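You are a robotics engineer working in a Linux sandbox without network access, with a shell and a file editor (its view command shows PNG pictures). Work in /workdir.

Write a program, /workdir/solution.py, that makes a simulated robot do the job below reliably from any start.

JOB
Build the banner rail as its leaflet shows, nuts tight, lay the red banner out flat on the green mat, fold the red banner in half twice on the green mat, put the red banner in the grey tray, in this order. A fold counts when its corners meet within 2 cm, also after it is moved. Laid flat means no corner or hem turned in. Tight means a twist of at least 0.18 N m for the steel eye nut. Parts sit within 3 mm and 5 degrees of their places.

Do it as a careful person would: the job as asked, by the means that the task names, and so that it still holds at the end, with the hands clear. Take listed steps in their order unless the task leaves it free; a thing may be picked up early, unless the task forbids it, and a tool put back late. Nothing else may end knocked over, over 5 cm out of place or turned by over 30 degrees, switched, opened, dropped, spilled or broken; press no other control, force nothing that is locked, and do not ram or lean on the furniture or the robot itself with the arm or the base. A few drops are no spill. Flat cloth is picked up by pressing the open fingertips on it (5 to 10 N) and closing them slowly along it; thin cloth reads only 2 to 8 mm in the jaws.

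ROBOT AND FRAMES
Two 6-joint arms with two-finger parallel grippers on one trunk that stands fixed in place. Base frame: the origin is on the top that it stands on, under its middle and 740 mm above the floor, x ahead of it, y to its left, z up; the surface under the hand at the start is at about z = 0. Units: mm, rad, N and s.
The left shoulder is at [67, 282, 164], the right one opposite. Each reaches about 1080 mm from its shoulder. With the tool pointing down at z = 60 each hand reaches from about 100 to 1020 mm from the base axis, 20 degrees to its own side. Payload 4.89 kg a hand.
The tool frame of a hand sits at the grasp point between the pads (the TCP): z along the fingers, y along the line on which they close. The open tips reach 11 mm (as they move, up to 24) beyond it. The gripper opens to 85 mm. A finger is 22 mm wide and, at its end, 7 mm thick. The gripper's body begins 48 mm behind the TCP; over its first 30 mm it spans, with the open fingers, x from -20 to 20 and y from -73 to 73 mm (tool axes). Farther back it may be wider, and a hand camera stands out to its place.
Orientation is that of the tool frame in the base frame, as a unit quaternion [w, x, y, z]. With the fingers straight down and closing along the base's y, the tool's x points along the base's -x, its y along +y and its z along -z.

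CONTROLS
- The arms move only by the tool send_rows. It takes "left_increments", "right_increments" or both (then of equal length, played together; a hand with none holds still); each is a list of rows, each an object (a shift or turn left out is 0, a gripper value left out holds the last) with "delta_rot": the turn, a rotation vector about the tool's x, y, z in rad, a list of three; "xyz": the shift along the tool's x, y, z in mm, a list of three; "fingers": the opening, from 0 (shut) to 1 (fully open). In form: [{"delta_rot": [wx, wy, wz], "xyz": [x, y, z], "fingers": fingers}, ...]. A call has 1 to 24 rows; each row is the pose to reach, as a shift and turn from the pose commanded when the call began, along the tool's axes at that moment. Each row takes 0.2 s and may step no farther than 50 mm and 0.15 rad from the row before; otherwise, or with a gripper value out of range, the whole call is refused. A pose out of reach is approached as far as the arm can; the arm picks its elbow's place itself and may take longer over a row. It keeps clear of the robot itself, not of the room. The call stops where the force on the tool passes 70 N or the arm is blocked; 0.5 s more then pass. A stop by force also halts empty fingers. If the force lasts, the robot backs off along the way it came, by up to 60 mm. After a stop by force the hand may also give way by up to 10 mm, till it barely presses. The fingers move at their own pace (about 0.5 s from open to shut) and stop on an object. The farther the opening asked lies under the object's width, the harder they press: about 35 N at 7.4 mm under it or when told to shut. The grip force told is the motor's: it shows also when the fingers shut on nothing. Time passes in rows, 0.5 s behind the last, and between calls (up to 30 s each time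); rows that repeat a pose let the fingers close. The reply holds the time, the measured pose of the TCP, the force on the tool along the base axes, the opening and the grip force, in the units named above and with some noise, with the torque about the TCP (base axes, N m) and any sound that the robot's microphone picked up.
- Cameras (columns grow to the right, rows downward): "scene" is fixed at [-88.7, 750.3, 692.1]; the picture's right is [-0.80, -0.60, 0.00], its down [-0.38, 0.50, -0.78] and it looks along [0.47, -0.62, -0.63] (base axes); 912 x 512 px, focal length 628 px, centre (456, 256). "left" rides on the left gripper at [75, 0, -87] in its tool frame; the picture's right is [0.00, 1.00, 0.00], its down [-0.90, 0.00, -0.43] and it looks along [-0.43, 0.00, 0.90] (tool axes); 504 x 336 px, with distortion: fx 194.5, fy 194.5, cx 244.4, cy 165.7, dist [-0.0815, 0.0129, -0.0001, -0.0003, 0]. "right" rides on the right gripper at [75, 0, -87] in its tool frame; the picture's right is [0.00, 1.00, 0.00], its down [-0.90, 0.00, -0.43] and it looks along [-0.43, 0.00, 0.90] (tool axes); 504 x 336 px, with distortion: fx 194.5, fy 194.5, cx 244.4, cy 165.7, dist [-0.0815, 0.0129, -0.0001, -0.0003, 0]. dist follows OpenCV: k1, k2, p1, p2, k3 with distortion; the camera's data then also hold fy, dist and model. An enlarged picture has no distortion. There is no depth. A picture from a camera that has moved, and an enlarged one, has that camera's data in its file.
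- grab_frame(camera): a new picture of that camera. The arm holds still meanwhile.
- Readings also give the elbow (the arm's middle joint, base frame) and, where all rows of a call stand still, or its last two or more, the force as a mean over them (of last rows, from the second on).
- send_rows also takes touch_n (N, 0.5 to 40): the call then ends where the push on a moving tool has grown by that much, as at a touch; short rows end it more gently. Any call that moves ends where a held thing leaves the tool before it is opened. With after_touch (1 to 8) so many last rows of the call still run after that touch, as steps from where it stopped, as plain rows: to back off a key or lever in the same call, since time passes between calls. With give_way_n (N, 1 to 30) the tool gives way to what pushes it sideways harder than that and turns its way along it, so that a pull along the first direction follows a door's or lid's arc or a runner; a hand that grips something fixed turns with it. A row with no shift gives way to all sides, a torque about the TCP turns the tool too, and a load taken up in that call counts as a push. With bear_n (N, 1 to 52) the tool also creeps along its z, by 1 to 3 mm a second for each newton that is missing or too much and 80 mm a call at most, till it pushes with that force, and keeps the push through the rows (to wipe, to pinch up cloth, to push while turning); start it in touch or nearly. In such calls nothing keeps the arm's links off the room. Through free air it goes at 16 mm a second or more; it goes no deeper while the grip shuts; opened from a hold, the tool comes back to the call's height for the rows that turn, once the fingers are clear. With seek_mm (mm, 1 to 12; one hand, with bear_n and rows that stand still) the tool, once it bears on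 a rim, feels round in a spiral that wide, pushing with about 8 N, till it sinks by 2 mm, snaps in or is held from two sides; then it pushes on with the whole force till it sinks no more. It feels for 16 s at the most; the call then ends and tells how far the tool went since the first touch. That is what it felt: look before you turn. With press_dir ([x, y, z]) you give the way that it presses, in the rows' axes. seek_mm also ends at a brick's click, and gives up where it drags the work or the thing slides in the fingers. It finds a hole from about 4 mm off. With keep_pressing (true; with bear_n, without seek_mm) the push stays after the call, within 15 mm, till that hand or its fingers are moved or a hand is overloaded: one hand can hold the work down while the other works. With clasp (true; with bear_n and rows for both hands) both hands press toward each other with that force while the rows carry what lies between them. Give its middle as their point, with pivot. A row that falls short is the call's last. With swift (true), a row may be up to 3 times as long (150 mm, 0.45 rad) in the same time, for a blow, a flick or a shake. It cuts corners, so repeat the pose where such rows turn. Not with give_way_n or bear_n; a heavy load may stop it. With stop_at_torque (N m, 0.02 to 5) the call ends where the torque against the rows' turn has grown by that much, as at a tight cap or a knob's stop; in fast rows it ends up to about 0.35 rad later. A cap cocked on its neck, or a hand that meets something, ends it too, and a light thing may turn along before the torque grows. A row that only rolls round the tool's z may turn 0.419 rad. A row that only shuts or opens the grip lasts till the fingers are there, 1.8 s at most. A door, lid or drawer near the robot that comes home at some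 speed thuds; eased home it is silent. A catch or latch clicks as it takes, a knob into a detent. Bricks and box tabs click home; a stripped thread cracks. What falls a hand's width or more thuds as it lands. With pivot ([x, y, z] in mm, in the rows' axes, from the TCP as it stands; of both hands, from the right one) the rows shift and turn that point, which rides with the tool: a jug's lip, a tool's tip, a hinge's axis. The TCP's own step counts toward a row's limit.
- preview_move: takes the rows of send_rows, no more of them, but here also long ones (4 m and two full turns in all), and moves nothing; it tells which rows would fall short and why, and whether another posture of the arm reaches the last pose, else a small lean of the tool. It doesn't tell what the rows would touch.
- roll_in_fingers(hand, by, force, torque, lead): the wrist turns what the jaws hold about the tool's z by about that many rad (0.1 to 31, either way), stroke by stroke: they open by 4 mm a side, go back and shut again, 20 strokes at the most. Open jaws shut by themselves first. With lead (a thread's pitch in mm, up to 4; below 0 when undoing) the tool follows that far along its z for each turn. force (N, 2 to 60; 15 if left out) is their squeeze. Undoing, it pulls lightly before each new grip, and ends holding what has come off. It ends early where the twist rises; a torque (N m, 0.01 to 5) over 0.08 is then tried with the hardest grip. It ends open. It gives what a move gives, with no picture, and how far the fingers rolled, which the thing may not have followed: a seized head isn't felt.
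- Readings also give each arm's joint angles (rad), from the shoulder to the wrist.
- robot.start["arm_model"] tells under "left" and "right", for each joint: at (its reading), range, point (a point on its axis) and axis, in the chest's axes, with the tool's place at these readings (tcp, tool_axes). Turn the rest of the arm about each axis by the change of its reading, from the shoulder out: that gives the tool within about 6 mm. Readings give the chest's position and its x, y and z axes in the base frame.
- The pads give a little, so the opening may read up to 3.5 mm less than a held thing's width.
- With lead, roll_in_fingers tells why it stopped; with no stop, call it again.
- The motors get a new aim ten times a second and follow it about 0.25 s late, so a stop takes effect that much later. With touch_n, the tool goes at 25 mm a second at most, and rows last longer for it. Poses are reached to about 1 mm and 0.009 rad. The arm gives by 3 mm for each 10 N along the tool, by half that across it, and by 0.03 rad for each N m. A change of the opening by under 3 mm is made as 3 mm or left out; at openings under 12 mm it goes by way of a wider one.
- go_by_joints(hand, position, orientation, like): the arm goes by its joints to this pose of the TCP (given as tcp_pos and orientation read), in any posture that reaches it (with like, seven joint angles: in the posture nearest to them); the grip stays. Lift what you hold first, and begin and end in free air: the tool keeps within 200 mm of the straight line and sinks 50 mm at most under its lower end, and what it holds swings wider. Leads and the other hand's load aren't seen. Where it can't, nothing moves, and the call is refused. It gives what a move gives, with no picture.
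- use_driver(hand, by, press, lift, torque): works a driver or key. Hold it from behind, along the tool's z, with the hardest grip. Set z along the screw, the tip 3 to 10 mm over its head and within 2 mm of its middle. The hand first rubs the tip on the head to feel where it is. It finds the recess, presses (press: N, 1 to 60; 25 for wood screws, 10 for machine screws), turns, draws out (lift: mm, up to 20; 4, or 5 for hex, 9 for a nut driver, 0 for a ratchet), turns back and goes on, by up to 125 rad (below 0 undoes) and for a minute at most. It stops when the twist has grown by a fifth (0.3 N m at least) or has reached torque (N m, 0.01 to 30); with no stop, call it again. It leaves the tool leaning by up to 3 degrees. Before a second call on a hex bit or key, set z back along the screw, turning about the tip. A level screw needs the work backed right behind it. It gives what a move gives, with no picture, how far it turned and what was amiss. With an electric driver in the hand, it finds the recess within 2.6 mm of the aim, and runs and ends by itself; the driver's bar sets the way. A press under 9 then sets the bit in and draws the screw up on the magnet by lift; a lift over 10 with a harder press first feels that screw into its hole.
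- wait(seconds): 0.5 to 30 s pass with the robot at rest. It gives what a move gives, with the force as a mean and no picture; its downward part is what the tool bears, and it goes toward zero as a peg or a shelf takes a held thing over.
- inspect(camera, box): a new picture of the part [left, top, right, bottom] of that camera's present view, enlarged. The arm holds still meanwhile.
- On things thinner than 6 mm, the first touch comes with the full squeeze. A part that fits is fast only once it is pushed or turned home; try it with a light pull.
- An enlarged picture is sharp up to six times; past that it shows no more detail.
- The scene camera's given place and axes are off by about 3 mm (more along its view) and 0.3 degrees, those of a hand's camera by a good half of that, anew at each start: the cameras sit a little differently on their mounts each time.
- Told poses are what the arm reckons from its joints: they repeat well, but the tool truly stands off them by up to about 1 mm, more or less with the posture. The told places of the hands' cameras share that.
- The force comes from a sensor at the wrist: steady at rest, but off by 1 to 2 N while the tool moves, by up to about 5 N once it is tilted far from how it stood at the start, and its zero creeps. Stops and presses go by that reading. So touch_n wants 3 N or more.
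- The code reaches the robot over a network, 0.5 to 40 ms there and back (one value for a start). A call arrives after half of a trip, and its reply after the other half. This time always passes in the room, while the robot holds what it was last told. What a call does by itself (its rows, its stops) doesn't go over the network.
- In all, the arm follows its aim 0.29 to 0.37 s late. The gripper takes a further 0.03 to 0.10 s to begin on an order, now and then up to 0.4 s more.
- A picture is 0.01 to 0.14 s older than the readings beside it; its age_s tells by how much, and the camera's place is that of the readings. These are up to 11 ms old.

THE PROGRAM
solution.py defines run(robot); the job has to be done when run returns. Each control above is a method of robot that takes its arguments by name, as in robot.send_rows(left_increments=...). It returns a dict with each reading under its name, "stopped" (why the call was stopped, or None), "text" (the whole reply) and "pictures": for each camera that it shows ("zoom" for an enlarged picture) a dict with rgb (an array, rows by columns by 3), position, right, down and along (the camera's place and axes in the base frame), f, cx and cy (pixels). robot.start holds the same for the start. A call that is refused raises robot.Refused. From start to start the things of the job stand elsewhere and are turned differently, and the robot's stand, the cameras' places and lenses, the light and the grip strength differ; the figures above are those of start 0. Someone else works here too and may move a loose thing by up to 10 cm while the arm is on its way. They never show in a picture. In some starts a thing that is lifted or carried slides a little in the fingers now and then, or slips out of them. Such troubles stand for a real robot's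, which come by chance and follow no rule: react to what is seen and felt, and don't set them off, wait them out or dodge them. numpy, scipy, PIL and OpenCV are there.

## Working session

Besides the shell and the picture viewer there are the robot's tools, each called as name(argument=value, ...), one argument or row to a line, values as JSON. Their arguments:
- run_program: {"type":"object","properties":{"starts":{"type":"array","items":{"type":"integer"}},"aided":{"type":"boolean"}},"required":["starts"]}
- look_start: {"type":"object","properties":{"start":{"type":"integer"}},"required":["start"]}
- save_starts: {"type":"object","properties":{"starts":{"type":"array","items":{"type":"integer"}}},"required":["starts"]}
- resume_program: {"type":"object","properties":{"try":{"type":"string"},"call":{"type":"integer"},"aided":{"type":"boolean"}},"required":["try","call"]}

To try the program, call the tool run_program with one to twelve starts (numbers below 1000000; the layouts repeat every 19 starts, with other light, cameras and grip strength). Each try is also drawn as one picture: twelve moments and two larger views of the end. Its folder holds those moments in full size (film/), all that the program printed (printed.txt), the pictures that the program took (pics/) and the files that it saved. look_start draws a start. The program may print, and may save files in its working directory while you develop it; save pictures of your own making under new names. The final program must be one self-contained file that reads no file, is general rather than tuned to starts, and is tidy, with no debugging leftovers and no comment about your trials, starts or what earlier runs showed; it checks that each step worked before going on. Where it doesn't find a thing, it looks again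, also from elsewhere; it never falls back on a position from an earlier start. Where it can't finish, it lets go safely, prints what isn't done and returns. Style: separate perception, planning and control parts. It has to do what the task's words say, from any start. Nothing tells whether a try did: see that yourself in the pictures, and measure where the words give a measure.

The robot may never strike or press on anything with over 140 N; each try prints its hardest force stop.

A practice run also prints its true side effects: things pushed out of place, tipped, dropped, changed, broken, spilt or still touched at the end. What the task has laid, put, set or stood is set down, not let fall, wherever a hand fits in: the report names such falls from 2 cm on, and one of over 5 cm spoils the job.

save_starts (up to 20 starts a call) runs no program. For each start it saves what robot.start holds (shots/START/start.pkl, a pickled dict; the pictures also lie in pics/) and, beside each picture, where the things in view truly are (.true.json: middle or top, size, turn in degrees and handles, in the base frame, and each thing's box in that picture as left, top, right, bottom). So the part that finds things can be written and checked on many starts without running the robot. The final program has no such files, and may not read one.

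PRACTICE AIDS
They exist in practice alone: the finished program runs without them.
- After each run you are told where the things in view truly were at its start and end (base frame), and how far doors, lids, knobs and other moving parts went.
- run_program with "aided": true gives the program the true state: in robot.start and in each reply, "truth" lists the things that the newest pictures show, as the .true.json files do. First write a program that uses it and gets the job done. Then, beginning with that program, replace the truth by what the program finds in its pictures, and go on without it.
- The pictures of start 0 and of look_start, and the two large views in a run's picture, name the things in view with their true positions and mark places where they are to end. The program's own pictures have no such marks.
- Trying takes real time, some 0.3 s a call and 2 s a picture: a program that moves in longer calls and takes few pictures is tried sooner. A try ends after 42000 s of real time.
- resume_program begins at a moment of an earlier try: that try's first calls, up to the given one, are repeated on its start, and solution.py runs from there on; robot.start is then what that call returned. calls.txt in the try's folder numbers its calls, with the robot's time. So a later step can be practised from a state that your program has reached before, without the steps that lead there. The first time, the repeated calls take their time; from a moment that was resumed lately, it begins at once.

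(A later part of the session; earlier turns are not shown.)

```bash
cd /workdir; ls; wc -l src/*.py; ls dev; cat dev/build.sh
```

```text
__pycache__
dev
log.txt
pics
runs
shots
solution.py
src
src_v2
start0
view
   121 src/10_geometry.py
   232 src/20_vision.py
    98 src/22_shapes.py
   151 src/24_find.py
   229 src/30_banner.py
   119 src/40_grasps.py
   418 src/45_pinches.py
   142 src/50_arms.py
   101 src/52_eyes.py
   445 src/60_rail.py
   577 src/70_cloth.py
    32 src/80_run.py
  2665 total
an1.py
an10.py
an11.py
an12.py
an13.py
an14.py
an15.py
an16.py
an2.py
an3.py
an4.py
an5.py
an6.py
an7.py
an8.py
an9.py
base0.py
bg.sh
build.sh
c1.py
c2.py
c3.py
c4.py
c5.py
cl.py
cu.py
devlib.py
e2.py
e3.py
e4.py
e5.py
e6.py
e7.py
e8.py
e9.py
f1.py
f2.py
f2a.py
f3.py
f4.py
fv.py
g1.py
g2.py
g3.py
g4.py
g5.py
g6.py
g7.py
g8.py
g8_047.py
g8_048.py
g8_049.py
g8_050.py
g8_052.py
g8_053.py
g8_054.py
g8_hem.py
g8_spine2.py
g9.py
glib.py
gm.sh
hooks.py
hp.py
last.sh
lib.py
mk.sh
mock.py
p1.py
p2.py
p3.py
pk.py
pv.py
r1.py
r2.py
sc.py
sheet.py
sim.py
sp.py
sq.py
st.py
sv.py
sv2.py
t1.py
t2.py
t3.py
t4.py
t5.py
t6.py
t7.py
t8.py
t9.py
tc1.py
tm.py
tr.py
tt1.py
tt2.py
v1.py
v2.py
v3.py
v4.py
v5.py
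#!/bin/sh
cd /workdir; extra=""; for n in "$@"; do extra="$extra dev/$n.py"; done
cat src/*.py dev/hooks.py $extra > solution.py && python -c "import ast;ast.parse(open('solution.py').read())"
```

```bash
cd /workdir; cat src/45_pinches.py
```

```text
# ======================================================================================
# Planning: where to pinch the banner and how to bring it down
# ======================================================================================

TIP_REACH = finger_reach(0)
NEAREST_REACH = 195.0
SIDE = {"left": 1.0, "right": -1.0}


class Pinch:
    """Where open jaws are set on the cloth; inward runs from the outer finger to the inner one.

    As the jaws close, the hand moves inward by drift times half the opening: with 1 the inner finger
    stays put. The cloth that is to be pulled taut leaves the jaws at the angle slant from inward.
    """

    def __init__(self, hand, spot, inward, yaw, axes, opening, drift):
        self.hand, self.spot, self.inward, self.yaw, self.axes = hand, np.asarray(spot, float), inward, yaw, axes
        self.opening, self.drift, self.slant = opening, drift, 0.0

    def pull_along(self, way):
        self.slant = wrap(heading(way) - heading(self.inward))

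    def turn_to_partner(self, mat):
        """Turns so that the pull runs along the mat toward the other hand; returns the angle turned by."""
        change = wrap(ahead_of(mat) - self.slant) - self.yaw
        self.yaw, self.inward = self.yaw + change, direction(heading(self.inward) + change)
        return change


def on_mat(mat, ahead, left):
    return mat.point(left, -ahead)


def ahead_of(mat):
    return mat.angle - math.pi / 2


def by_tips(tips, axes):
    """The pose at which the shut fingertips are at this point."""
    return tips - TIP_REACH * axes[:, 2], axes


def in_reach(hand, tips, axes):
    """A pose in the air; near its own base the hand has to lean away from it."""
    away = heading(tips[:2] - ARM_BASE[hand])
    for lean in np.arange(0, 0.9, 0.02):
        pose = by_tips(tips, leaned(axes, away, lean))
        if norm((pose[0] - WRIST_TO_TCP * pose[1][:, 2])[:2] - ARM_BASE[hand]) > 278:
            break
    return pose


def aloft(hand, tips, yaw):
    return in_reach(hand, tips, tool(yaw))


def hovering(touch, gap):
    """The pose and opening with which the fingertips stand this far above the mat, on their way to a spot."""
    back = finger_reach(touch.opening) + (gap + 11 * abs(touch.axes[2, 0])) / -touch.axes[2, 2]
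    return at_height(touch.spot, MAT_TOP) - back * touch.axes[:, 2], touch.axes, touch.opening


def stance(hand, spots, yaw, opening, scene, lean=0.0):
    """Axes with which both fingertips can stand on each spot, leaning as little off lean as can be; or None."""
    for change in (0, 0.12, -0.12, 0.24, -0.24, 0.36, -0.36, 0.48, -0.48, 0.6, -0.6):
        poses = [by_tips(at_height(spot, MAT_TOP), tool(yaw, lean + change)) for spot in spots]
        if all(reach_margin(hand, *pose) > 4 and norm(pose[0][:2] - ARM_BASE[hand]) > NEAREST_REACH
               and scene.hand_room(*pose, opening) > 8 and abs(wrist_roll(hand, *pose)) < 2.9 for pose in poses):
            return poses[0][1]
    return None


def pinch_at(hand, spot, inward, scene, opening=44.0, drift=1.0):
    """A pinch whose inner finger is the one that normally faces the other hand, or None if out of reach."""
    for way in heading(inward) + vec(0, 0.13, -0.13, 0.26, -0.26):
        yaw = way + SIDE[hand] * math.pi / 2
        axes = stance(hand, [spot, spot + direction(way) * drift * opening / 2], yaw, opening, scene)
        if axes is not None:
            facing = arm_heading(hand, at_height(spot, 0), axes)
            return Pinch(hand, spot, direction(way), facing + wrap(yaw - facing), axes, opening, drift)
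    return None


def leg_pinch(hand, cloth, tip, legs, scene, further=0.0):
    """A pinch that closes along a hem beside a tip, on the first of these legs that is in reach."""
    for leg in legs:
        spot = tip.xy + leg.along * (40 + further + np.clip(1.4 * tip.gap - 20, 0, 25)) + leg.normal * 10
        depth = np.mean(cloth.depth([spot + leg.along * step for step in (-10, 0, 26)]))
        pinch = pinch_at(hand, spot + leg.normal * np.clip(10 - depth, -6, 8), leg.along, scene)
        if pinch:
            return pinch
    return None


def corner_pinches(cloth, scene, bunch=None):
    """Pinches for the right hand, each with the face that it holds; the likeliest right-handed corner first.

    Tips near the bunch, a place where a pinch took several layers, come last.
    """
    options = []
    for tip in cloth.tips():
        pinch = leg_pinch("right", cloth, tip, [leg for leg in tip.legs[::-1] if leg.length > 0], scene)
        if pinch:
            pinch.pull_along(tip.inward)
            jut = min(norm(tip.xy - cloth.centre), 170)
            bunched = bunch is not None and norm(pinch.spot - bunch) < 100
            options.append((cornerness(tip) + jut / 25 + 2 * cloth.handedness(tip) - 10 * bunched, pinch, tip.front))
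    return [option[1:] for option in sorted(options, key=lambda option: -option[0])]


def heap_pinch(hand, cloth, scene):
    """A wide pinch as near to the middle of the cloth as is in reach, or None."""
    depths = np.where(cloth.mask, cloth.depths, 0)
    while depths.max() > 8:
        spot = cloth.plan.xy[np.unravel_index(depths.argmax(), depths.shape)]
        for angle in (1.6, 0.8, 2.4, 0.0, 3.1):
            pinch = pinch_at(hand, spot, direction(angle), scene, 70.0, 0.0)
            if pinch:
                return pinch
        depths[np.linalg.norm(cloth.plan.xy - spot, axis=-1) < 35] = 0
    return None


def leg_toward(tip, point, agreement):
    """The straight edge of a tip that runs toward a point, or None."""
    leg = max(tip.legs, key=lambda leg: leg.along @ (point - tip.xy))
    return leg if leg.length >= 54 and leg.along @ unit(point - tip.xy) > agreement else None


def long_hems(cloth, mat):
    """Pairs of corners, left and right, with a long hem between them, each with the side it lies on (1: far)."""
    corners, hems = [tip for tip in cloth.tips() if cornerness(tip) > 0.8], []
    for a in corners:
        for b in corners:
            span = b.xy - a.xy
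            if -span @ mat.basis[0] > 0.6 * norm(span) and -40 < norm(span) - BANNER_SIZE[0] < 25:
                legs = leg_toward(a, b.xy, 0.93), leg_toward(b, a.xy, 0.93)
                if all(legs) and legs[0].normal @ legs[1].normal > 0:
                    hems.append((a, b, -np.sign(legs[0].normal @ across(span))))
    return hems


def descent(depth, run):
    """How far on and how high the fingertips go to draw out cloth that hangs by depth, its hem trailing at once."""
    return [(0.0, depth + 14), (18.0, depth - 4), (50.0, depth - 24), (run - 22, 28.0)]


# ======================================================================================
# Planning: the two folds
# ======================================================================================

FOLD_OPENING, FOLD_INSET = 50.0, 10.0
FOLD_SPARE = 5.0  # left over in the upper layer, which the second fold draws back
HALF_HANG = 200.0  # from the fingertips down to the hems, with the banner held by its middle


def fold_pinches(sheet, scene):
    """Pinches at both ends of the line that halves the long sides, closing across it; None if out of reach."""
    far, near = (sheet.corners[0] + sheet.corners[3]) / 2, (sheet.corners[1] + sheet.corners[2]) / 2
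    pinches, ahead = [], unit(far - near)
    for hand, spot in zip(HANDS, (far - FOLD_INSET * ahead + FOLD_SPARE * across(ahead), near + FOLD_INSET * ahead)):
        axes = stance(hand, [spot], heading(ahead), FOLD_OPENING, scene, 0.1 * SIDE[hand])
        if axes is None:
            return None
        pinches.append(Pinch(hand, spot, across(ahead), heading(ahead), axes, FOLD_OPENING, 0.0))
    return pinches


def no_flatter_than(axes, lean):
    """The axes, raised until the hand leans by no more than this."""
    return leaned(axes, heading(axes[:2, 2]), max(0.0, math.acos(np.clip(-axes[2, 2], -1, 1)) - lean))


class Flap:
    """The far half of the halved banner, whose end of the first fold the left hand still holds.

    It turns about a hinge through the banner's middle. With the hinge aslant, through the loose corners, its
    edge slopes up for the right hand to clamp. Places are given along that edge from the corners, and inward.
    """

    CLAMPED = (57.0, 25.0)
    EAR_RISE, BULGE, OVERLAP = 3.0, 15.0, 6.0

    def __init__(self, far, near, held):
        self.origin, self.half = at_height(far, BANNER_TOP), norm(near - far) / 2
        self.inward = at_height(unit(near - far), 0)
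        self.along = np.cross(self.inward, UP)
        self.places = {"left": vec(self.along @ (held - self.origin), self.inward @ (held - self.origin)),
                       "right": vec(*self.CLAMPED)}

    def turned(self, slant, angle):
        return turn(-angle * (math.cos(slant) * self.along + math.sin(slant) * self.inward))

    def point(self, place, slant, angle):
        middle = self.half * (self.along + self.inward)
        return self.origin + middle + self.turned(slant, angle) @ (place[0] * self.along + place[1] * self.inward - middle)

    def left(self, slant, angle, rise, lean, slack=0.0):
        axes = no_flatter_than(self.turned(slant, angle) @ np.column_stack([self.inward, -UP, -self.along]), lean)
        return in_reach("left", self.point(self.places["left"] - (slack, 0), slant, angle) + rise * UP, axes)

    def right(self, slant, angle, rise, bulge=0.0):
        axes = self.turned(slant, min(angle, 0.55 * angle + 0.7, 2.27)) @ np.column_stack([-self.along, UP, self.inward])
        return in_reach("right", self.point(self.places["right"], slant, angle) + rise * UP - bulge * axes[:, 1], axes)

    def raising(self):
        """Stages in which the left hand stands the corner up."""
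        return [{"left": self.left(math.pi / 4, angle, self.EAR_RISE, lean)} for angle, lean in ((0.5, 0.7), (1.05, 0.8), (math.pi / 2, 0.8))]

    def clamping(self):
        return self.right(math.pi / 4, math.pi / 2, self.EAR_RISE, self.BULGE)

    def standing(self):
        """Stages in which both hands stand the whole half up."""
        return [{"left": self.left(slant, math.pi / 2, rise, lean, 6), "right": self.right(slant, math.pi / 2, rise, 12 * slant)}
                for slant, rise, lean in ((0.52, 6, 0.95), (0.26, 4, 1.0), (0, 4, 1.0))]

    def near_corner(self):
        return (self.origin + 2 * self.half * self.inward)[:2]

    def laying(self, corner):
        """Stages in which both hands lay the half over onto the near corner; on the way down it may sag."""
        drift = at_height(corner - self.near_corner(), 0) + self.OVERLAP * (self.inward - self.along)
        stages = []
        for angle, rise, lean, share in ((1.96, -4, 0.95, 0.3), (2.36, -12, 0.85, 0.6), (2.75, -8, 0.7, 0.9), (math.pi, 9, 0.6, 1)):
            left, right = self.left(0, angle, rise + 4 * (angle > 3), lean, 6 - 4 * (angle > 3)), self.right(0, angle, rise)
            stages.append({"left": (left[0] + 0.6 * share * drift, left[1]), "right": (right[0] + share * drift, right[1])})
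        return stages


# ======================================================================================
# Planning: taking the folded banner
# ======================================================================================

class Packet:
    """The quartered banner. Places are given along its right side from the four corners, and inward.

    The left jaws push the second fold up. The right hand's lower finger goes in beneath it, runs back
    under all four layers like a paper knife, and clamps them at the corners.
    """

    LEAN, SLANT, OPENING = 0.85, 0.95, 44.0
    CLAMPED, PINNED = (24.0, 23.0), (77.0, 92.0)
    HANG = 200.0

    def __init__(self, sheet):
        self.origin, side = sheet.corners[2], sheet.corners[3] - sheet.corners[2]
        self.length, self.along, self.inward = norm(side), unit(side), across(unit(side))

    def point(self, along, inward):
        return self.origin + along * self.along + inward * self.inward

    def arching(self, opening):
        """The left jaws astride the second fold; the finger on the cloth stays put and bears the load."""
        axes = leaned(tool(heading(self.inward)), heading(self.inward), 0.3)
        return Pinch("left", self.point(self.length - self.PINNED[0] + opening / 2, self.PINNED[1]), -self.along,
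                     heading(self.inward), leaned(axes, heading(self.along), 1.2 / (opening + 7)), opening, 1.0)

    def knife(self, along, inward, gap=0.8, opening=OPENING):
        """The right hand's pose with the tip of its lower finger a gap above a place."""
        way = heading(self.along) - self.SLANT
        axes = leaned(tool(way + math.pi / 2), way, self.LEAN)
        tip = at_height(self.point(along, inward), MAT_TOP + 7 * math.sin(self.LEAN) + gap)
        return tip + opening / 2 * axes[:, 1] - finger_reach(opening) * axes[:, 2], axes

    def entering(self):
        """The knife's poses from beyond the fold to the corners."""
        return [self.knife(*place) for place in (
            (self.length + 20, 13), (self.length - 50, 15), (self.length - 85, self.CLAMPED[1]), self.CLAMPED)]

    def clamping(self):
        """Stages in which the jaws close toward the lower finger; the arm, being slower, is sent ahead."""
        openings = (self.OPENING, 34, 24, 14, 0, 0, 0)
        poses = [self.knife(*self.CLAMPED, 0.8, max(opening, 5)) for opening in openings[1:]]
        return [{"right": (position + 4 * axes[:, 1], axes, opening)} for (position, axes), opening in zip(poses, openings)]

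    def hanging(self, tips, way, pitch):
        """A stage in which the packet leaves the jaws against a way, sloping down by pitch."""
        down = -at_height(way, 0) * math.cos(pitch) - UP * math.sin(pitch)
        side, cos, sin = at_height(across(way), 0), math.cos(self.SLANT), math.sin(self.SLANT)
        return {"right": in_reach("right", tips, np.column_stack(
            [-sin * side - cos * down, np.cross(side, down), sin * down - cos * side]))}

    def lifting(self):
        return [self.hanging(at_height(self.point(self.CLAMPED[0] + along, self.CLAMPED[1] + inward), height), -self.inward, pitch)
                for along, inward, height, pitch in ((0, 10, 60, 1.0), (10, 45, 130, 1.25), (25, 105, 200, 1.45), (40, 170, 275, 1.57))]

    def over(self, tray, along, height, pitch):
        return self.hanging(at_height(tray.point(along, -40), height), tray.basis[0], pitch)

    def laying(self, tray):
        """Stages that draw the packet along the tray as it comes down."""
        course = [(0, self.HANG + 55)] * 2 + descent(self.HANG, 215) + [(217, 26)]
        return [self.over(tray, run - 112, height, 1.22) for run, height in course]


# ======================================================================================
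# Planning: sliding the open banner over the mat
# ======================================================================================

# Fingertips that press on the cloth at spot and move by shift.
Slide = namedtuple("Slide", "hand spot shift axes opening")


def slide_between(hands, start, end, scene, opening=30.0):
    """A slide for the first of these hands that reaches both places, or None."""
    for hand in hands:
        for yaw in ahead_of(scene.mat) - SIDE[hand] * vec(0, 1.57, 0.8, -0.8, -1.57):
            axes = stance(hand, [start, end], yaw, opening, scene)
            if axes is not None:
                return Slide(hand, start, end - start, axes, opening)
    return None


def wrists_apart(one, another):
    """Whether two hands that slide together keep clear of each other."""
    return all(norm(at_height(one.spot - another.spot + share * (one.shift - another.shift), 0)
                    - (WRIST_TO_TCP + TIP_REACH) * (one.axes[:, 2] - another.axes[:, 2])) > 195 for share in (0, 1))


def slide_pair(hands, moves, scene, opening=30.0):
    """Slides for two hands, each with its start and end, or None if they cannot be made together."""
    slides = [slide_between([hand], *move, scene, opening) for hand, move in zip(hands, moves)]
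    return slides if all(slides) and wrists_apart(*slides) else None


def edge_slides(hands, spot, edge, move_at, scene):
    """Slides at the spot and, on a long edge, at another one further along it; or None."""
    if norm(edge) < BANNER_SIZE.mean():
        slide = slide_between(hands, *move_at(spot), scene)
        return slide and [slide]
    pairs = (slide_pair(hands, [move_at(spot), move_at(spot + share * edge)], scene) for share in (0.83, 0.75, 0.67, 0.6, 0.53))
    return next(filter(None, pairs), None)


def swung(points, centre, shift, angle):
    return centre + shift + (points - centre) @ turn(UP * angle)[:2, :2].T


def scrape_slides(sheet, index, scene):
    """Slides that take a corner which is turned under out past the mat's edge, and others that bring it back.

    The turned piece drops behind the edge and catches there. Where room is short, the next corner lags behind.
    """
    corner, ear, steps = sheet.corners[index], 1.41 * sheet.gaps[index], np.arange(200, 0, -4.0)
    hands = HANDS if index < 2 else HANDS[::-1]
    for behind, beside, lag in ((index ^ 1, 3 - index, 0), (3 - index, index ^ 1, 0), (index ^ 1, 3 - index, 0.5),
                                (index ^ 1, 3 - index, 1)):
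        out, edge = unit(corner - sheet.corners[behind]), sheet.corners[beside] - corner
        past = scene.mat.outside(corner + steps[:, None] * out)
        for step in steps[(past > ear + 8) & (past < ear + 22)]:
            motion = corner, step * out, -lag * step * (out @ across(edge)) / norm(edge) ** 2
            if scene.ground_room(swung(corner + np.linspace(0, 1, 12)[:, None] * edge, *motion)).min() > -4:
                moves = [edge_slides(hands, corner - out * (ear + 30) + unit(edge) * 40, edge,
                                     lambda spot: (spot, swung(spot, *motion)), scene),
                         edge_slides(hands, sheet.corners[behind] + out * 45 + unit(edge) * 35, edge,
                                     lambda spot: (swung(spot, *motion), spot - 5 * out), scene)]
                if all(moves):
                    return moves
    return None


def placing_slides(sheet, scene):
    """Slides that draw the banner by a long side square onto the mat, or None."""
    left, back = scene.mat.local(sheet.corners.mean(0))
    goals = [on_mat(scene.mat, i * BANNER_SIZE[1] / 2 + np.clip(-back, -8, 8), np.clip(left, 0, 40) + j * BANNER_SIZE[0] / 2)
             for i, j in ((1, 1), (-1, 1), (-1, -1), (1, -1))]
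    for insets in sorted(((a, b) for a in range(25, 130, 25) for b in range(25, 130, 25)), key=sum):
        moves = [[corners[k] + (inset + 0.7 * sheet.gaps[k]) * unit(corners[3 - k] - corners[k])
                  + (25 + 0.7 * sheet.gaps[k]) * unit(corners[k ^ 1] - corners[k]) for corners in (sheet.corners, goals)]
                 for k, inset in zip((0, 3) if back > 0 else (1, 2), insets)]
        slides = slide_pair(HANDS, moves, scene)
        if slides:
            return slides
    return None


def corner_wipes(sheet, scene):
    """For each pair of corners, left and right, the wipes out over their tips that are in reach."""
    pairs = []
    for pair in ((0, 3), (1, 2)):
        wipes = []
        for hand, index in zip(HANDS, pair):
            corner, tip = sheet.corners[index], sheet.tips[index]
            out = unit(unit(corner - sheet.corners[index - 1]) + unit(corner - sheet.corners[index - 3]))
            end = (tip.xy if tip.gap and norm(tip.xy - corner) < 14 else corner) + 4 * out
            shift = out * np.clip(3.2 * sheet.gaps[index], 50, 115)
            axes = stance(hand, [end - shift, end], heading(-out), 0.0, scene)
            if axes is not None:
                wipes.append(Slide(hand, end - shift, shift, axes, 0.0))
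        pairs.append(wipes)
    return [wipes for wipes in pairs if wipes]


def stretch_slides(sheet, scene, avoid, margin):
    """The side to pull, and slides for both hands that draw it out from the opposite one and keep all on the mat."""
    options = []
    for side in range(4):
        a, b, c, d = np.roll(sheet.corners, 1 - side, 0)
        along, (length, depth) = unit(c - d), np.roll(BANNER_SIZE, side)
        out = -across(along)
        for pull in range(6, 140, 12):
            ends = [(c + d) / 2 + out * (pull + depth) + along * way * length / 2 for way in (-1, 1)]
            overhang = scene.mat.outside(ends + [c + out * pull, d + out * pull]).max()
            cost = (abs(norm(c - d) - length) + sheet.dents[side - 2] + 3 * max(0.0, overhang + 6) + 0.1 * pull
                    + 10 * (side % 2) + 15 * (side == avoid))
            moves = []
            for corner, end, way, gap in zip((a, b), ends, (-1, 1), np.roll(sheet.gaps, 1 - side)):
                inset = -(margin + 0.7 * gap) * (way * along + out)
                moves.append((corner + inset, end + inset + 2 * way * along))
            options.append((cost, side, sorted(moves, key=lambda move: -move[0] @ (0.5, 1))))
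    for _, side, moves in sorted(options, key=lambda option: option[0])[:20]:
        slides = slide_pair(HANDS, moves, scene, 14.0)
        if slides:
            return side, slides
    return None, None
```

```bash
cd /workdir; cat src/70_cloth.py
```

```text
# ======================================================================================
# Control: handling cloth
# ======================================================================================

SURVEY_HALF = vec(200, 340)
LOOKOUTS = ((400, -480), (250, -100), (480, 100))


class Fingers:
    """Looks at the banner, pinches it up, carries it, lets it go and slides it."""

    def __init__(self, arms, eyes, scene):
        self.arms, self.eyes, self.scene = arms, eyes, scene

    def standby(self, hand):
        return at_height(on_mat(self.scene.mat, 30, SIDE[hand] * 440), 280), tool(ahead_of(self.scene.mat))

    def look_over(self, xy, height=370.0):
        """Takes the right hand high above a place, and the left one out of its way."""
        arms, mat = self.arms, self.scene.mat
        away = xy - ARM_BASE["right"]
        xy = ARM_BASE["right"] + unit(away) * np.clip(norm(away), 290, 750)
        if arms.position("left")[1] < xy[1] + 120 or norm(arms.position("left") - arms.position("right")) < 300:
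            aside = aloft("right", at_height(on_mat(mat, -60, -190), 230), ahead_of(mat))
            arms.travel({"left": self.standby("left"), "right": aside}, 140, opening=44)
        arms.travel({"left": self.standby("left"), "right": (at_height(xy, height), tool(ahead_of(mat)))}, 140, opening=44)

    def survey(self):
        """The banner as the right hand sees it from above."""
        mat = self.scene.mat
        self.look_over(on_mat(mat, -20, 0))
        cloth = find_cloth(self.eyes.area("right", mat.xy, SURVEY_HALF), mat, mat.xy, SURVEY_HALF)
        if cloth and not cloth.cut_off:
            return cloth
        for lookout in (None,) + LOOKOUTS:
            if lookout:
                self.look_over(vec(*lookout))
            cloth = find_cloth(self.eyes.whole("right"), mat, mat.xy, vec(400, 700), 2.5)
            if cloth:
                self.look_over(vec(cloth.centre[0] + 30, min(cloth.centre[1], mat.xy[1] + 120)))
                return find_cloth(self.eyes.area("right", cloth.centre, 290), mat, cloth.centre, 290) or cloth
        raise Failed("the banner is not to be seen")

    def find_raised_corner(self, sheet):
        """The index of a corner that stands up, or None. Seen from outside, such a corner seems cut short."""
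        self.arms.travel({hand: self.standby(hand) for hand in HANDS}, 140, opening=44)
        gaps = []
        for index, corner in enumerate(sheet.corners):
            near = find_cloth(self.eyes.area(HANDS[index // 2], corner, 110), self.scene.mat, corner, 110)
            gaps.append(near.tip_near(corner).gap if near else 0.0)
        return int(np.argmax(gaps)) if max(gaps) > RAISED_GAP else None

    def tips(self, hand):
        position, axes = self.arms.aim[hand]
        return position + TIP_REACH * axes[:, 2]

    def holds(self, hand):
        return self.arms.width(hand) > 0.4

    def carry(self, stages, **options):
        """Follows stages with cloth in the hands that they name."""
        self.arms.follow(stages, **options)
        for hand in HANDS:
            goals = [stage[hand][0] for stage in stages if hand in stage]
            if goals and not self.holds(hand):
                raise Mishap(f"the banner slipped out of the {hand} hand")
            if goals:
                self.arms.expect_at(hand, goals[-1], 15.0)

    def rise(self, hands, height, step=30):
        self.arms.follow([{hand: (self.arms.position(hand) + height * UP,) for hand in hands}], step=step)

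    def come_over(self, touches, cloth, thickness):
        """Brings the hands over their spots and sees that the cloth, if one is given, lies where it lay."""
        over = {touch.hand: hovering(touch, 76)[:2] for touch in touches}
        idle = other(touches[0].hand)
        if idle not in over and not 0.4 < self.arms.width(idle) < 16:
            over[idle] = self.standby(idle)
        self.arms.travel(over, 130, opening=max(touches[0].opening, 20))
        if cloth:
            self.expect_unmoved(touches[-1], cloth, 1.5 * thickness)

    def come_down(self, touches, cloth, thickness):
        self.come_over(touches, cloth, thickness)
        self.arms.follow([{touch.hand: hovering(touch, thickness) for touch in touches}], step=30)

    def expect_unmoved(self, touch, cloth, slack):
        """Compares what a hand sees round its spot with the cloth as it was seen before."""
        near = find_cloth(self.eyes.area(touch.hand, touch.spot, 100), self.scene.mat, touch.spot, 100, 2.0)
        if near:
            depths = cloth.depth(near.plan.xy[near.plan.seen])
            if np.mean(np.where(near.mask[near.plan.seen], depths < -slack, depths > slack)) < 0.06:
                return
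        raise Mishap("the banner is no longer where it was seen")

    def press(self, strokes, force, gap):
        """Presses on the cloth, gap below the fingertips, and runs {hand: [(level shift, opening)]} on it."""
        tracks = {}
        for hand, stroke in strokes.items():
            position, axes = self.arms.aim[hand]
            tracks[hand] = [(position, axes, None)] * (3 + math.ceil(gap / 3)) + [
                (position + at_height(shift, 0), axes, opening) for shift, opening in stroke]
        self.arms.play(tracks, bear_n=force)

    def pinch(self, pinches, cloth, thickness):
        """Pinches the cloth up a little; puts it back and says so if a hand has nothing."""
        self.come_down(pinches, cloth, thickness)
        count = max(3, round(pinches[0].opening / 15))
        strokes = {pinch.hand: [(pinch.inward * share * pinch.drift * pinch.opening / 2, pinch.opening * (1 - share))
                                for share in [*np.arange(1, count + 1) / count, 1]] for pinch in pinches}
        self.press(strokes, 7.0, thickness)
        self.rise(strokes, 25, 13)
        caught = all(map(self.holds, strokes))
        if not caught:
            self.rise(strokes, -20, 20)
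            self.unpinch(pinches)
        return caught

    def unpinch(self, pinches, extra=0.0):
        """Sets the fingertips down and spreads the ridge between them, the outer one going further by extra."""
        self.press({pinch.hand: [(-pinch.inward * share * (pinch.drift * pinch.opening / 2 + extra), pinch.opening * share)
                                 for share in (1 / 3, 2 / 3, 1, 1)] for pinch in pinches}, 5.0, 6.0)
        self.rise([pinch.hand for pinch in pinches], 60)

    def draw_off(self, stage):
        """Eases the jaws and takes them off the cloth by way of a stage, which lays the held ridge down."""
        halfway = {hand: ((self.arms.aim[hand][0] + position) / 2, axes) for hand, (position, axes) in stage.items()}
        self.arms.follow([{hand: (None, None, 18) for hand in stage}, halfway,
                          {hand: (*pose, 38) for hand, pose in stage.items()}, {},
                          {hand: (position + 50 * UP,) for hand, (position, _) in stage.items()}], step=25)

    def back_off(self, hand):
        """Eases the jaws and backs them straight off the cloth, which leaves the held ridge standing."""
        tips, axes = self.tips(hand), self.arms.aim[hand][1]
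        self.arms.follow([{hand: (*in_reach(hand, tips + rise * UP - back * axes[:, 2], axes), opening), "rows": 2}
                          for rise, back, opening in ((3, 0, 16), (3, 45, 16), (45, 45, 38))])

    def slide(self, slides, cloth=None):
        """Presses on the banner and moves it over the mat."""
        self.come_down(slides, cloth, 6.0)
        count = int(np.clip(math.ceil(max(norm(slide.shift) for slide in slides) / 12), 2, 18))
        self.press({slide.hand: [(slide.shift * k / count, None) for k in range(1, count + 1)] for slide in slides}, 6.0, 6.0)
        self.rise([slide.hand for slide in slides], 40)

    def wipe(self, wipes, cloth):
        """Runs the shut fingertips just clear of the cloth, which tips over what stands up, and presses at the end."""
        self.come_over(wipes, cloth, 6.0)
        self.arms.follow([{wipe.hand: hovering(wipe._replace(spot=wipe.spot + share * wipe.shift), gap) for wipe in wipes}
                          for share, gap in ((0, 5), (0.24, 4.5), (0.44, 8), (0.76, 7), (1, 4))], step=25)
        self.press({wipe.hand: [] for wipe in wipes}, 8.0, 4.0)
        self.arms.follow([{wipe.hand: (self.arms.position(wipe.hand) + height * UP, None, opening) for wipe in wipes}
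                          for height, opening in ((20, 0), (50, 30))])

    def recover(self):
        """After a mishap: lays what is still held on the mat, and draws the hands up and out."""
        arms, mat = self.arms, self.scene.mat
        holding = [hand for hand in HANDS if 0.4 < arms.width(hand) < 16]
        if holding:
            spread = 130 if len(holding) > 1 else 190
            yaws = {hand: split_yaw(arms.aim[hand][1])[0] for hand in holding}
            lift = {hand: aloft(hand, at_height(self.tips(hand), max(self.tips(hand)[2], 110)), yaws[hand]) for hand in holding}
            over, down = ({hand: aloft(hand, at_height(on_mat(mat, 30, SIDE[hand] * spread), height), yaws[hand])
                           for hand in holding} for height in (110, 22))
            arms.follow([lift, over, down], step=40)
        arms.follow([{hand: (None, None, 44) for hand in HANDS}])
        for hand in HANDS:
            tips = self.tips(hand)
            away = tips[:2] - ARM_BASE[hand]
            clear = at_height(ARM_BASE[hand] + unit(away) * max(norm(away), 270), max(tips[2], 110))
            arms.move(hand, *in_reach(hand, clear, arms.aim[hand][1]))


class Spreader:
    """Opens the banner.

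    Hung from one corner it trails the opposite one. Laid by these two it shows a third, which has a
    long hem in common with the first; laid by that hem it opens. What is left is slid out.
    """

    def __init__(self, arms, eyes, scene, fingers):
        self.arms, self.eyes, self.scene, self.fingers = arms, eyes, scene, fingers
        self.misses, self.hem_lays, self.corner_lays, self.held_side = 0, 0, 0, 0.0
        self.pulled_side = self.bunch = None
        self.tried = []  # what was done to the open banner since it was last laid

    def improve(self, sheet):
        """Takes one step toward a flat banner."""
        if not (sheet.is_open() and self.smooth(sheet) or self.by_hem(sheet)):
            self.by_corners(sheet.cloth)

    def lay_down_corner(self, sheet):
        """Lays the flat banner anew by the hem on which a corner stands up; tells whether there was one."""
        index = self.fingers.find_raised_corner(sheet) if self.corner_lays < 3 else None
        if index is not None:
            self.corner_lays, self.held_side = self.corner_lays + 1, 1.0 if index in (1, 2) else -1.0
            if not self.by_hem(sheet):
                self.by_corners(sheet.cloth)
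        return index is not None

    def smooth(self, sheet):
        """Wipes the tips down, then pulls out slack and opens corners by turns; tells whether there is hope in it."""
        tried, index = self.tried, int(np.argmax(sheet.gaps))
        if "wipe" not in tried:
            for count, wipes in enumerate(corner_wipes(sheet, self.scene)):
                self.fingers.wipe(wipes, None if count else sheet.cloth)
            tried.append("wipe")
            return True
        if not sheet.lies_on(self.scene.mat, 8):
            slides = placing_slides(sheet, self.scene) if tried.count("place") < 3 else None
            if slides:
                tried.append("place")
                self.fingers.slide(slides, sheet.cloth)
            return bool(slides)
        wide = sheet.gaps[index] > 2.4 * EAR_GAP
        if sheet.gaps[index] >= EAR_GAP and (tried[-1] == "stretch" or wide and tried[-1] != "scrape"):
            moves = scrape_slides(sheet, index, self.scene) if tried.count("scrape") < 2 else None
            if moves:
                tried.append("scrape")
                self.fingers.slide(moves[0], sheet.cloth)
                self.fingers.slide(moves[1])
                return True
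            if wide:
                return False
        self.pulled_side, slides = stretch_slides(sheet, self.scene, self.pulled_side, 17 + 4 * tried.count("stretch"))
        if not slides or tried.count("stretch") >= 4:
            return False
        tried.append("stretch")
        self.fingers.slide(slides, sheet.cloth)
        return True

    def pinch(self, pinches, cloth, thickness):
        caught = self.fingers.pinch(pinches, cloth, thickness)
        self.misses = 0 if caught else self.misses + 1
        if not caught:
            raise Mishap("the fingers did not get the banner")

    def by_hem(self, sheet):
        """Lays the banner by the ends of a long hem; tells whether it had one worth taking."""
        cloth = sheet.cloth
        if self.misses > 1 or self.hem_lays >= (3 if cloth.area > 0.85 * BANNER_SIZE.prod() else 1):
            return False
        for a, b, side in sorted(long_hems(cloth, self.scene.mat), key=lambda hem: (2 * self.held_side + 1) * hem[2]):
            pinches = [leg_pinch(hand, cloth, tip, [leg_toward(tip, partner.xy, 0.9)], self.scene, 6 * self.misses)
                       for hand, tip, partner in (("left", a, b), ("right", b, a))]
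            if all(pinches) and (side != self.held_side or cloth.area > 0.9 * BANNER_SIZE.prod()):
                self.pinch(pinches, cloth, 7)
                self.hem_lays += 1
                self.lay_by_hem(pinches, side)
                return True
        return False

    def by_corners(self, cloth):
        """Hangs the banner from its likeliest corner, lays it by a diagonal and, if it can, goes on to a hem."""
        first, front = self.take_first_corner(cloth)
        self.hem_lays, self.held_side, self.bunch, self.tried = 0, 0.0, None, []
        self.draw_out(first, cloth.centre)
        second = self.take_opposite_corner()
        if second is None:
            self.bunch = self.fingers.tips("right")[:2]
            return self.let_go_of(first)
        self.lay([second, first], 1, 215, (-150, 120), 440, 0)
        self.fingers.unpinch([second], 20)
        third = self.take_next_corner(first, front)
        if third is None:
            return self.fingers.unpinch([first], 20)
        self.lay_by_hem([third, first], -1)

    def take_first_corner(self, cloth):
        """Returns the right hand's pinch and the face that it holds."""
        options = corner_pinches(cloth, self.scene, self.bunch)[:2]
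        if self.misses >= len(options):
            options += filter(lambda option: option[0], [(heap_pinch("right", cloth, self.scene), None)])
        if not options:
            return self.fetch_back(cloth)
        pinch, front = options[self.misses % len(options)]
        self.pinch([pinch], cloth, 14)
        return pinch, front

    def fetch_back(self, cloth):
        """Has the left hand take a banner that lies beyond the right one's reach; it is then laid on the mat."""
        pinch = heap_pinch("left", cloth, self.scene)
< truncated lines 283-304 >
...(on_mat(mat, -25, 120), 310), tool(ahead_of(mat)))}, 200, opening=44)
        if not self.fingers.holds("right"):
            raise Mishap("the banner slipped out of the right hand")
        return find_cloth(self.eyes.area("left", middle, half), mat, middle, half)

    def take_opposite_corner(self):
        """Pinches the trailing end with the left hand."""
        held = self.fingers.tips("right")
        for attempt in range(3):
            cloth = self.look_from_left(on_mat(self.scene.mat, 0, 110), vec(170, 230))
            tips = [tip for tip in (cloth.tips() if cloth else []) if norm(tip.xy - held[:2]) > 270]
            if not tips:
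                return None
            tip = max(tips, key=lambda tip: norm(tip.xy - held[:2]) + 12 * cornerness(tip))
            toward = unit(held[:2] - tip.xy)
            legs = sorted(tip.legs, key=lambda leg: -min(leg.length, 80) - 20 * leg.along @ toward)
            pinch = leg_pinch("left", cloth, tip, legs, self.scene, 6 * attempt)
            if pinch and self.fingers.pinch([pinch], cloth, 9):
                pinch.pull_along(toward)
                return pinch
        return None

    def take_next_corner(self, first, front):
        """Pinches, with the left hand, a corner on top that has a long hem in common with the right hand's."""
        mat, held = self.scene.mat, self.fingers.tips("right")[:2]
        for attempt in range(2):
            cloth = self.look_from_left(on_mat(mat, -10, 40), vec(190, 260))
            tips = [tip for tip in (cloth.tips() if cloth else []) if 330 < norm(tip.xy - held) < 445
                    and (held - tip.xy) @ direction(ahead_of(mat)) > 100 and leg_toward(tip, held, 0.85)]
            tip = max(tips, key=cornerness, default=None)
            if tip is None or cornerness(tip) < 0 or tip.front != front:
                return None
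            pinch = leg_pinch("left", cloth, tip, [leg_toward(tip, held, 0.85)], self.scene, 6 * attempt)
            if pinch and self.fingers.pinch([pinch], cloth, 7):
                first.slant = math.pi / 2 * round(first.slant / (math.pi / 2) + 0.5)
                return pinch
        return None

    def lay_by_hem(self, pinches, side):
        self.held_side, self.tried = side, []
        self.lay(pinches, side, 250, (-165, 140) if side > 0 else (185, -108), 375, 45)
        self.fingers.unpinch(pinches, 20)

    def abreast(self, pinches, ahead, left, gap, height):
        """A stage with both hands side by side over the mat."""
        spots = {hand: on_mat(self.scene.mat, ahead, left + SIDE[hand] * gap / 2) for hand in HANDS}
        return {pinch.hand: aloft(pinch.hand, at_height(spots[pinch.hand], height), pinch.yaw) for pinch in pinches}

    def tauten(self, stage_for, gap, longest):
        """Widens the gap between the hands until the cloth pulls; returns the gap."""
        arms, way = self.arms, at_height(self.scene.mat.basis[0], 0)
        slack = arms.force("right") - arms.force("left")
        while gap < longest:
            pull = (arms.force("right") - arms.force("left") - slack) @ way / 2
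            if pull > 0.9:
                return gap - min(10.0, 2 * pull)
            gap = min(longest, gap + (20 if pull < 0.4 else 10))
            self.fingers.carry([stage_for(gap), {}, {}])
        return gap

    def lay(self, pinches, way, depth, course, longest, left):
        """Lifts the banner by two pinches until it hangs by depth, and draws it over the mat as it comes down."""
        mat, (start, end) = self.scene.mat, course
        tips = {hand: self.fingers.tips(hand) for hand in HANDS}
        gap = min(longest, norm(tips["left"] - tips["right"]))
        changes = {pinch.hand: pinch.turn_to_partner(mat) for pinch in pinches}
        stages = []
        for share, height in ((0.3, 0.5 * depth), (0.65, 0.9 * depth), (1.0, depth + 45)):
            stages.append({})
            for pinch in pinches:
                goal = on_mat(mat, start, left + SIDE[pinch.hand] * gap / 2)
                xy = goal + (1 - share) * (tips[pinch.hand][:2] - goal)
                yaw = pinch.yaw - (1 - share) * changes[pinch.hand]
                stages[-1][pinch.hand] = aloft(pinch.hand, at_height(xy, height), yaw)
        self.fingers.carry(stages + [{"rows": 3}], step=45)
        gap = self.tauten(lambda gap: self.abreast(pinches, start, left, gap, depth + 45), gap, longest)
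        stages = [self.abreast(pinches, start + way * ahead, left, gap - 8 * (height < 50), height)
                  for ahead, height in descent(depth, abs(end - start))]
        last = {"rows": 2}
        for pinch in pinches:
            spot = on_mat(mat, end, left + SIDE[pinch.hand] * (gap / 2 - 20))
            axes = stance(pinch.hand, [spot, spot - pinch.inward * 42], pinch.yaw, pinch.opening, self.scene)
            axes = aloft(pinch.hand, at_height(spot, 0), pinch.yaw)[1] if axes is None else axes
            last[pinch.hand] = by_tips(at_height(spot, MAT_TOP + 7 + 11 * abs(axes[2, 0])), axes)
        self.fingers.carry(stages + [last], step=42)


class Folder:
    """Hangs the banner by its middle and lays it down halved, then turns its far half over onto the near one."""

    def __init__(self, arms, eyes, scene, fingers):
        self.arms, self.eyes, self.scene, self.fingers = arms, eyes, scene, fingers

    def fold(self, sheet, pinches):
        self.first_fold(sheet, pinches)
        self.second_fold(self.find_flap())

    def held_at(self, pinches, middle, height, tilt):
        """A stage with the held line across the mat and the hands leaning to the left by tilt."""
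        mat, line, stage = self.scene.mat, pinches[0].spot - pinches[1].spot, {}
        for pinch in pinches:
            spot = middle + direction(ahead_of(mat)) * SIDE[pinch.hand] * norm(line) / 2
            axes = leaned(turn(UP * wrap(ahead_of(mat) - heading(line))) @ pinch.axes, mat.angle, tilt)
            stage[pinch.hand] = in_reach(pinch.hand, at_height(spot, height), axes)
        return stage

    def first_fold(self, sheet, pinches):
        """Ends with the fold between the arms, and its far end still in the left hand.

        The weave makes hanging cloth lean to one side of its face, so it is drawn along a little aslant.
        """
        mat, fingers = self.scene.mat, self.fingers
        if not fingers.pinch(pinches, sheet.cloth, 6):
            raise Mishap("the fingers did not get the banner")
        slant, left = (1 if sheet.front else -1), np.clip(mat.local(vec(mat.xy[0], 20))[0], 30, 220)
        start, end = on_mat(mat, -30 * slant, left - 275), on_mat(mat, 20 * slant, left)
        fingers.carry([{pinch.hand: (self.arms.aim[pinch.hand][0] + 100 * UP,) for pinch in pinches},
                       self.held_at(pinches, start, HALF_HANG + 24, 0.3)], step=30)
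        stages = [self.held_at(pinches, start + unit(end - start) * ahead, height, tilt)
                  for (ahead, height), tilt in zip(descent(HALF_HANG, norm(end - start)), (0.35, 0.35, 0.35, 0.6))]
        fingers.carry(stages + [self.held_at(pinches, end, 12, 0.6)], step=30)
        fingers.draw_off({"right": self.held_at(pinches, end + 35 * mat.basis[0], 28, 0.6)["right"]})

    def find_flap(self):
        """Looks at the halved banner and sees that its loose hems lie on one another."""
        mat, held = self.scene.mat, self.fingers.tips("left")
        middle = held[:2] - 128 * direction(ahead_of(mat)) - 100 * mat.basis[0]
        self.arms.travel({"right": aloft("right", at_height(middle - 70 * mat.basis[0], 270), ahead_of(mat))}, 85, opening=85)
        cloth = find_cloth(self.eyes.area("right", middle, vec(185, 160)), mat, middle, vec(185, 160))
        sheet = cloth and Sheet(cloth, mat)
        flap = sheet and Flap(sheet.corners[3], sheet.corners[2], held)
        if not (flap and sheet.has_even_hems() and norm(flap.places["left"] - (HALF_HANG, FOLD_INSET)) < 20):
            raise Mishap("the first fold is not even")
        return flap

    def second_fold(self, flap):
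        """Ends with all four corners at the near right, and the first fold at the left."""
        arms, fingers = self.arms, self.fingers
        position, axes = flap.clamping()
        arms.travel({"right": (position - 80 * axes[:, 2], axes)}, 140, opening=85)
        fingers.carry(flap.raising(), step=30)
        self.clamp(position)
        fingers.carry(flap.standing(), step=25)
        fingers.carry(flap.laying(self.find_near_corner(flap)), step=25)
        position, axes = arms.aim["right"]
        fingers.draw_off({"right": (position + 32 * flap.inward + 25 * UP, axes)})
        fingers.back_off("left")

    def clamp(self, position):
        self.arms.follow([{"right": (position,)}] + [{"right": (None, None, opening)} for opening in (65, 45, 28, 12, 0, 0)], step=25)
        if self.arms.width("right") < 1.7:
            self.fingers.back_off("right")
            raise Mishap("the right hand did not get both layers")

    def find_near_corner(self, flap):
        """Where the corner that stays on the mat has been dragged to."""
        former = flap.near_corner()
        cloth = find_cloth(self.eyes.area("right", former, 85), self.scene.mat, former, 85)
        corner = cloth and cloth.tip_at(np.argmax(cloth.outline @ (flap.inward - flap.along)[:2])).xy
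        if corner is None or norm(corner - former) > 40:
            raise Mishap("the banner did not stay on its place")
        return corner


class Stower:
    """Hangs the folded banner by its four corners and lays it down along the tray."""

    def __init__(self, arms, eyes, scene, fingers):
        self.arms, self.eyes, self.scene, self.fingers = arms, eyes, scene, fingers

    def find_tray(self):
        scene = self.scene
        for guess in [scene.tray or beside(scene.mat)] + [Box(xy, ahead_of(scene.mat), TRAY_SIZE) for xy in LOOKOUTS]:
            self.fingers.look_over(guess.xy + (40, 0), 340)
            scene.tray = find_tray(self.eyes.whole("right"), guess, vec(240, 200))
            if scene.tray:
                return
        raise Failed("the grey tray was not found")

    def approach(self, sheet):
        """Finds the tray, brings both hands over the packet and sees that it has not been moved; returns it."""
        self.find_tray()
        packet = Packet(sheet)
        wide, (position, axes) = packet.arching(85), packet.entering()[0]
        self.arms.travel({"left": hovering(wide, 76)[:2], "right": (position - 130 * axes[:, 2], axes)}, 130, opening=85)
        self.fingers.expect_unmoved(wide, sheet.cloth, 14)
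        return packet

    def stow(self, packet):
        arms, fingers, scene = self.arms, self.fingers, self.scene
        self.raise_fold(packet)
        self.clamp(packet)
        arms.travel({"left": fingers.standby("left")}, 140, opening=44)
        fingers.carry(packet.lifting(), step=30)
        arms.travel(packet.over(scene.tray, -60, 275, 1.4), 275, 40, 0.145)
        scene.tray = find_tray(self.eyes.whole("right"), scene.tray, 120) or scene.tray
        fingers.carry(packet.laying(scene.tray), step=25)
        tips, axes, out = fingers.tips("right"), arms.aim["right"][1], at_height(scene.tray.basis[0], 0)
        arms.follow([{"right": (*by_tips(tips + out * run + UP * rise, axes), opening), "rows": 2}
                     for run, rise, opening in ((0, 0, 16), (14, 14, 20), (28, 45, 20), (28, 90, 38))], step=25)

    def raise_fold(self, packet):
        """Lowers both hands, and humps the packet up with the left one."""
        arms, wide = self.arms, packet.arching(85)
        arms.follow([{"left": hovering(wide, 8.4), "right": (*packet.entering()[0], packet.OPENING)}, {}], step=25)
        self.fingers.press({"left": []}, 7.0, 9.0)
        sunk = arms.aim["left"][0] - hovering(wide, 0)[0]
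        openings = (85, 78, 70, 61, 52, 42, 42, 42, 42)
        poses = [hovering(packet.arching(opening), 0) for opening in openings[1:]]
        arms.play({"left": [(position + sunk, axes, opening) for (position, axes, _), opening in zip(poses, openings)]})

    def clamp(self, packet):
        arms = self.arms
        arms.follow([{"right": pose} for pose in packet.entering()[1:]], step=8)
        arms.follow(packet.clamping())
        position = arms.aim["left"][0]
        arms.follow([{"left": (position + 8 * UP, None, 56)}, {"left": (position + 90 * UP,)}], step=30)
        if arms.width("right") < 3.75:
            position, axes = packet.knife(*packet.CLAMPED, 2)
            arms.follow([{"right": (position, axes, packet.OPENING), "rows": 3}, {"right": (position - 70 * axes[:, 2],)}], step=25)
            raise Mishap("the right hand did not get all four layers")

    def survey(self):
        """The banner in the tray, or None if it is not seen there."""
        tray = self.scene.tray
        self.fingers.look_over(tray.xy + (50, 0), 300)
        view = self.eyes.area("right", tray.xy, 200)
        tray = self.scene.tray = find_tray(view, tray, 60) or tray
        cloth = find_cloth(view, Box(tray.xy, tray.angle, TRAY_SIZE - 24), tray.xy, 200, z=TRAY_FLOOR + 5)
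        return cloth if cloth and not cloth.cut_off else None


class BannerJob:
    """Looks at the banner again and again, and does what its state calls for."""

    def __init__(self, arms, eyes, scene):
        self.scene, self.fingers = scene, Fingers(arms, eyes, scene)
        self.spreader = Spreader(arms, eyes, scene, self.fingers)
        self.folder = Folder(arms, eyes, scene, self.fingers)
        self.stower = Stower(arms, eyes, scene, self.fingers)
        self.folded = False  # both folds went as planned, and no hand has touched the banner since

    def do(self):
        for _ in range(60):
            try:
                if self.step():
                    return
            except Mishap as mishap:
                print("trying again:", mishap)
                self.fingers.recover()
        raise Failed("the banner did not get into the tray" if self.folded else "the banner did not come flat and folded")

    def step(self):
        """Tells whether the banner lies folded in the tray afterwards."""
        mat = self.scene.mat
        sheet = Sheet(self.fingers.survey(), mat)
        if self.folded and sheet.is_quartered() and sheet.lies_on(mat, 15):
            packet = self.stower.approach(sheet)
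            self.folded = False
            self.stower.stow(packet)
            return self.is_stowed()
        self.folded = False
        pinches = sheet.is_flat() and sheet.lies_on(mat, 8) and self.spreader.tried and fold_pinches(sheet, self.scene)
        if not pinches:
            self.spreader.improve(sheet)
        elif not self.spreader.lay_down_corner(sheet):
            self.folder.fold(sheet, pinches)
            self.folded = True
        return False

    def is_stowed(self):
        cloth = self.stower.survey()
        sheet = cloth and Sheet(cloth, self.scene.tray)
        return bool(sheet) and sheet.is_neat_packet() and sheet.lies_on(self.scene.tray, 0)
```

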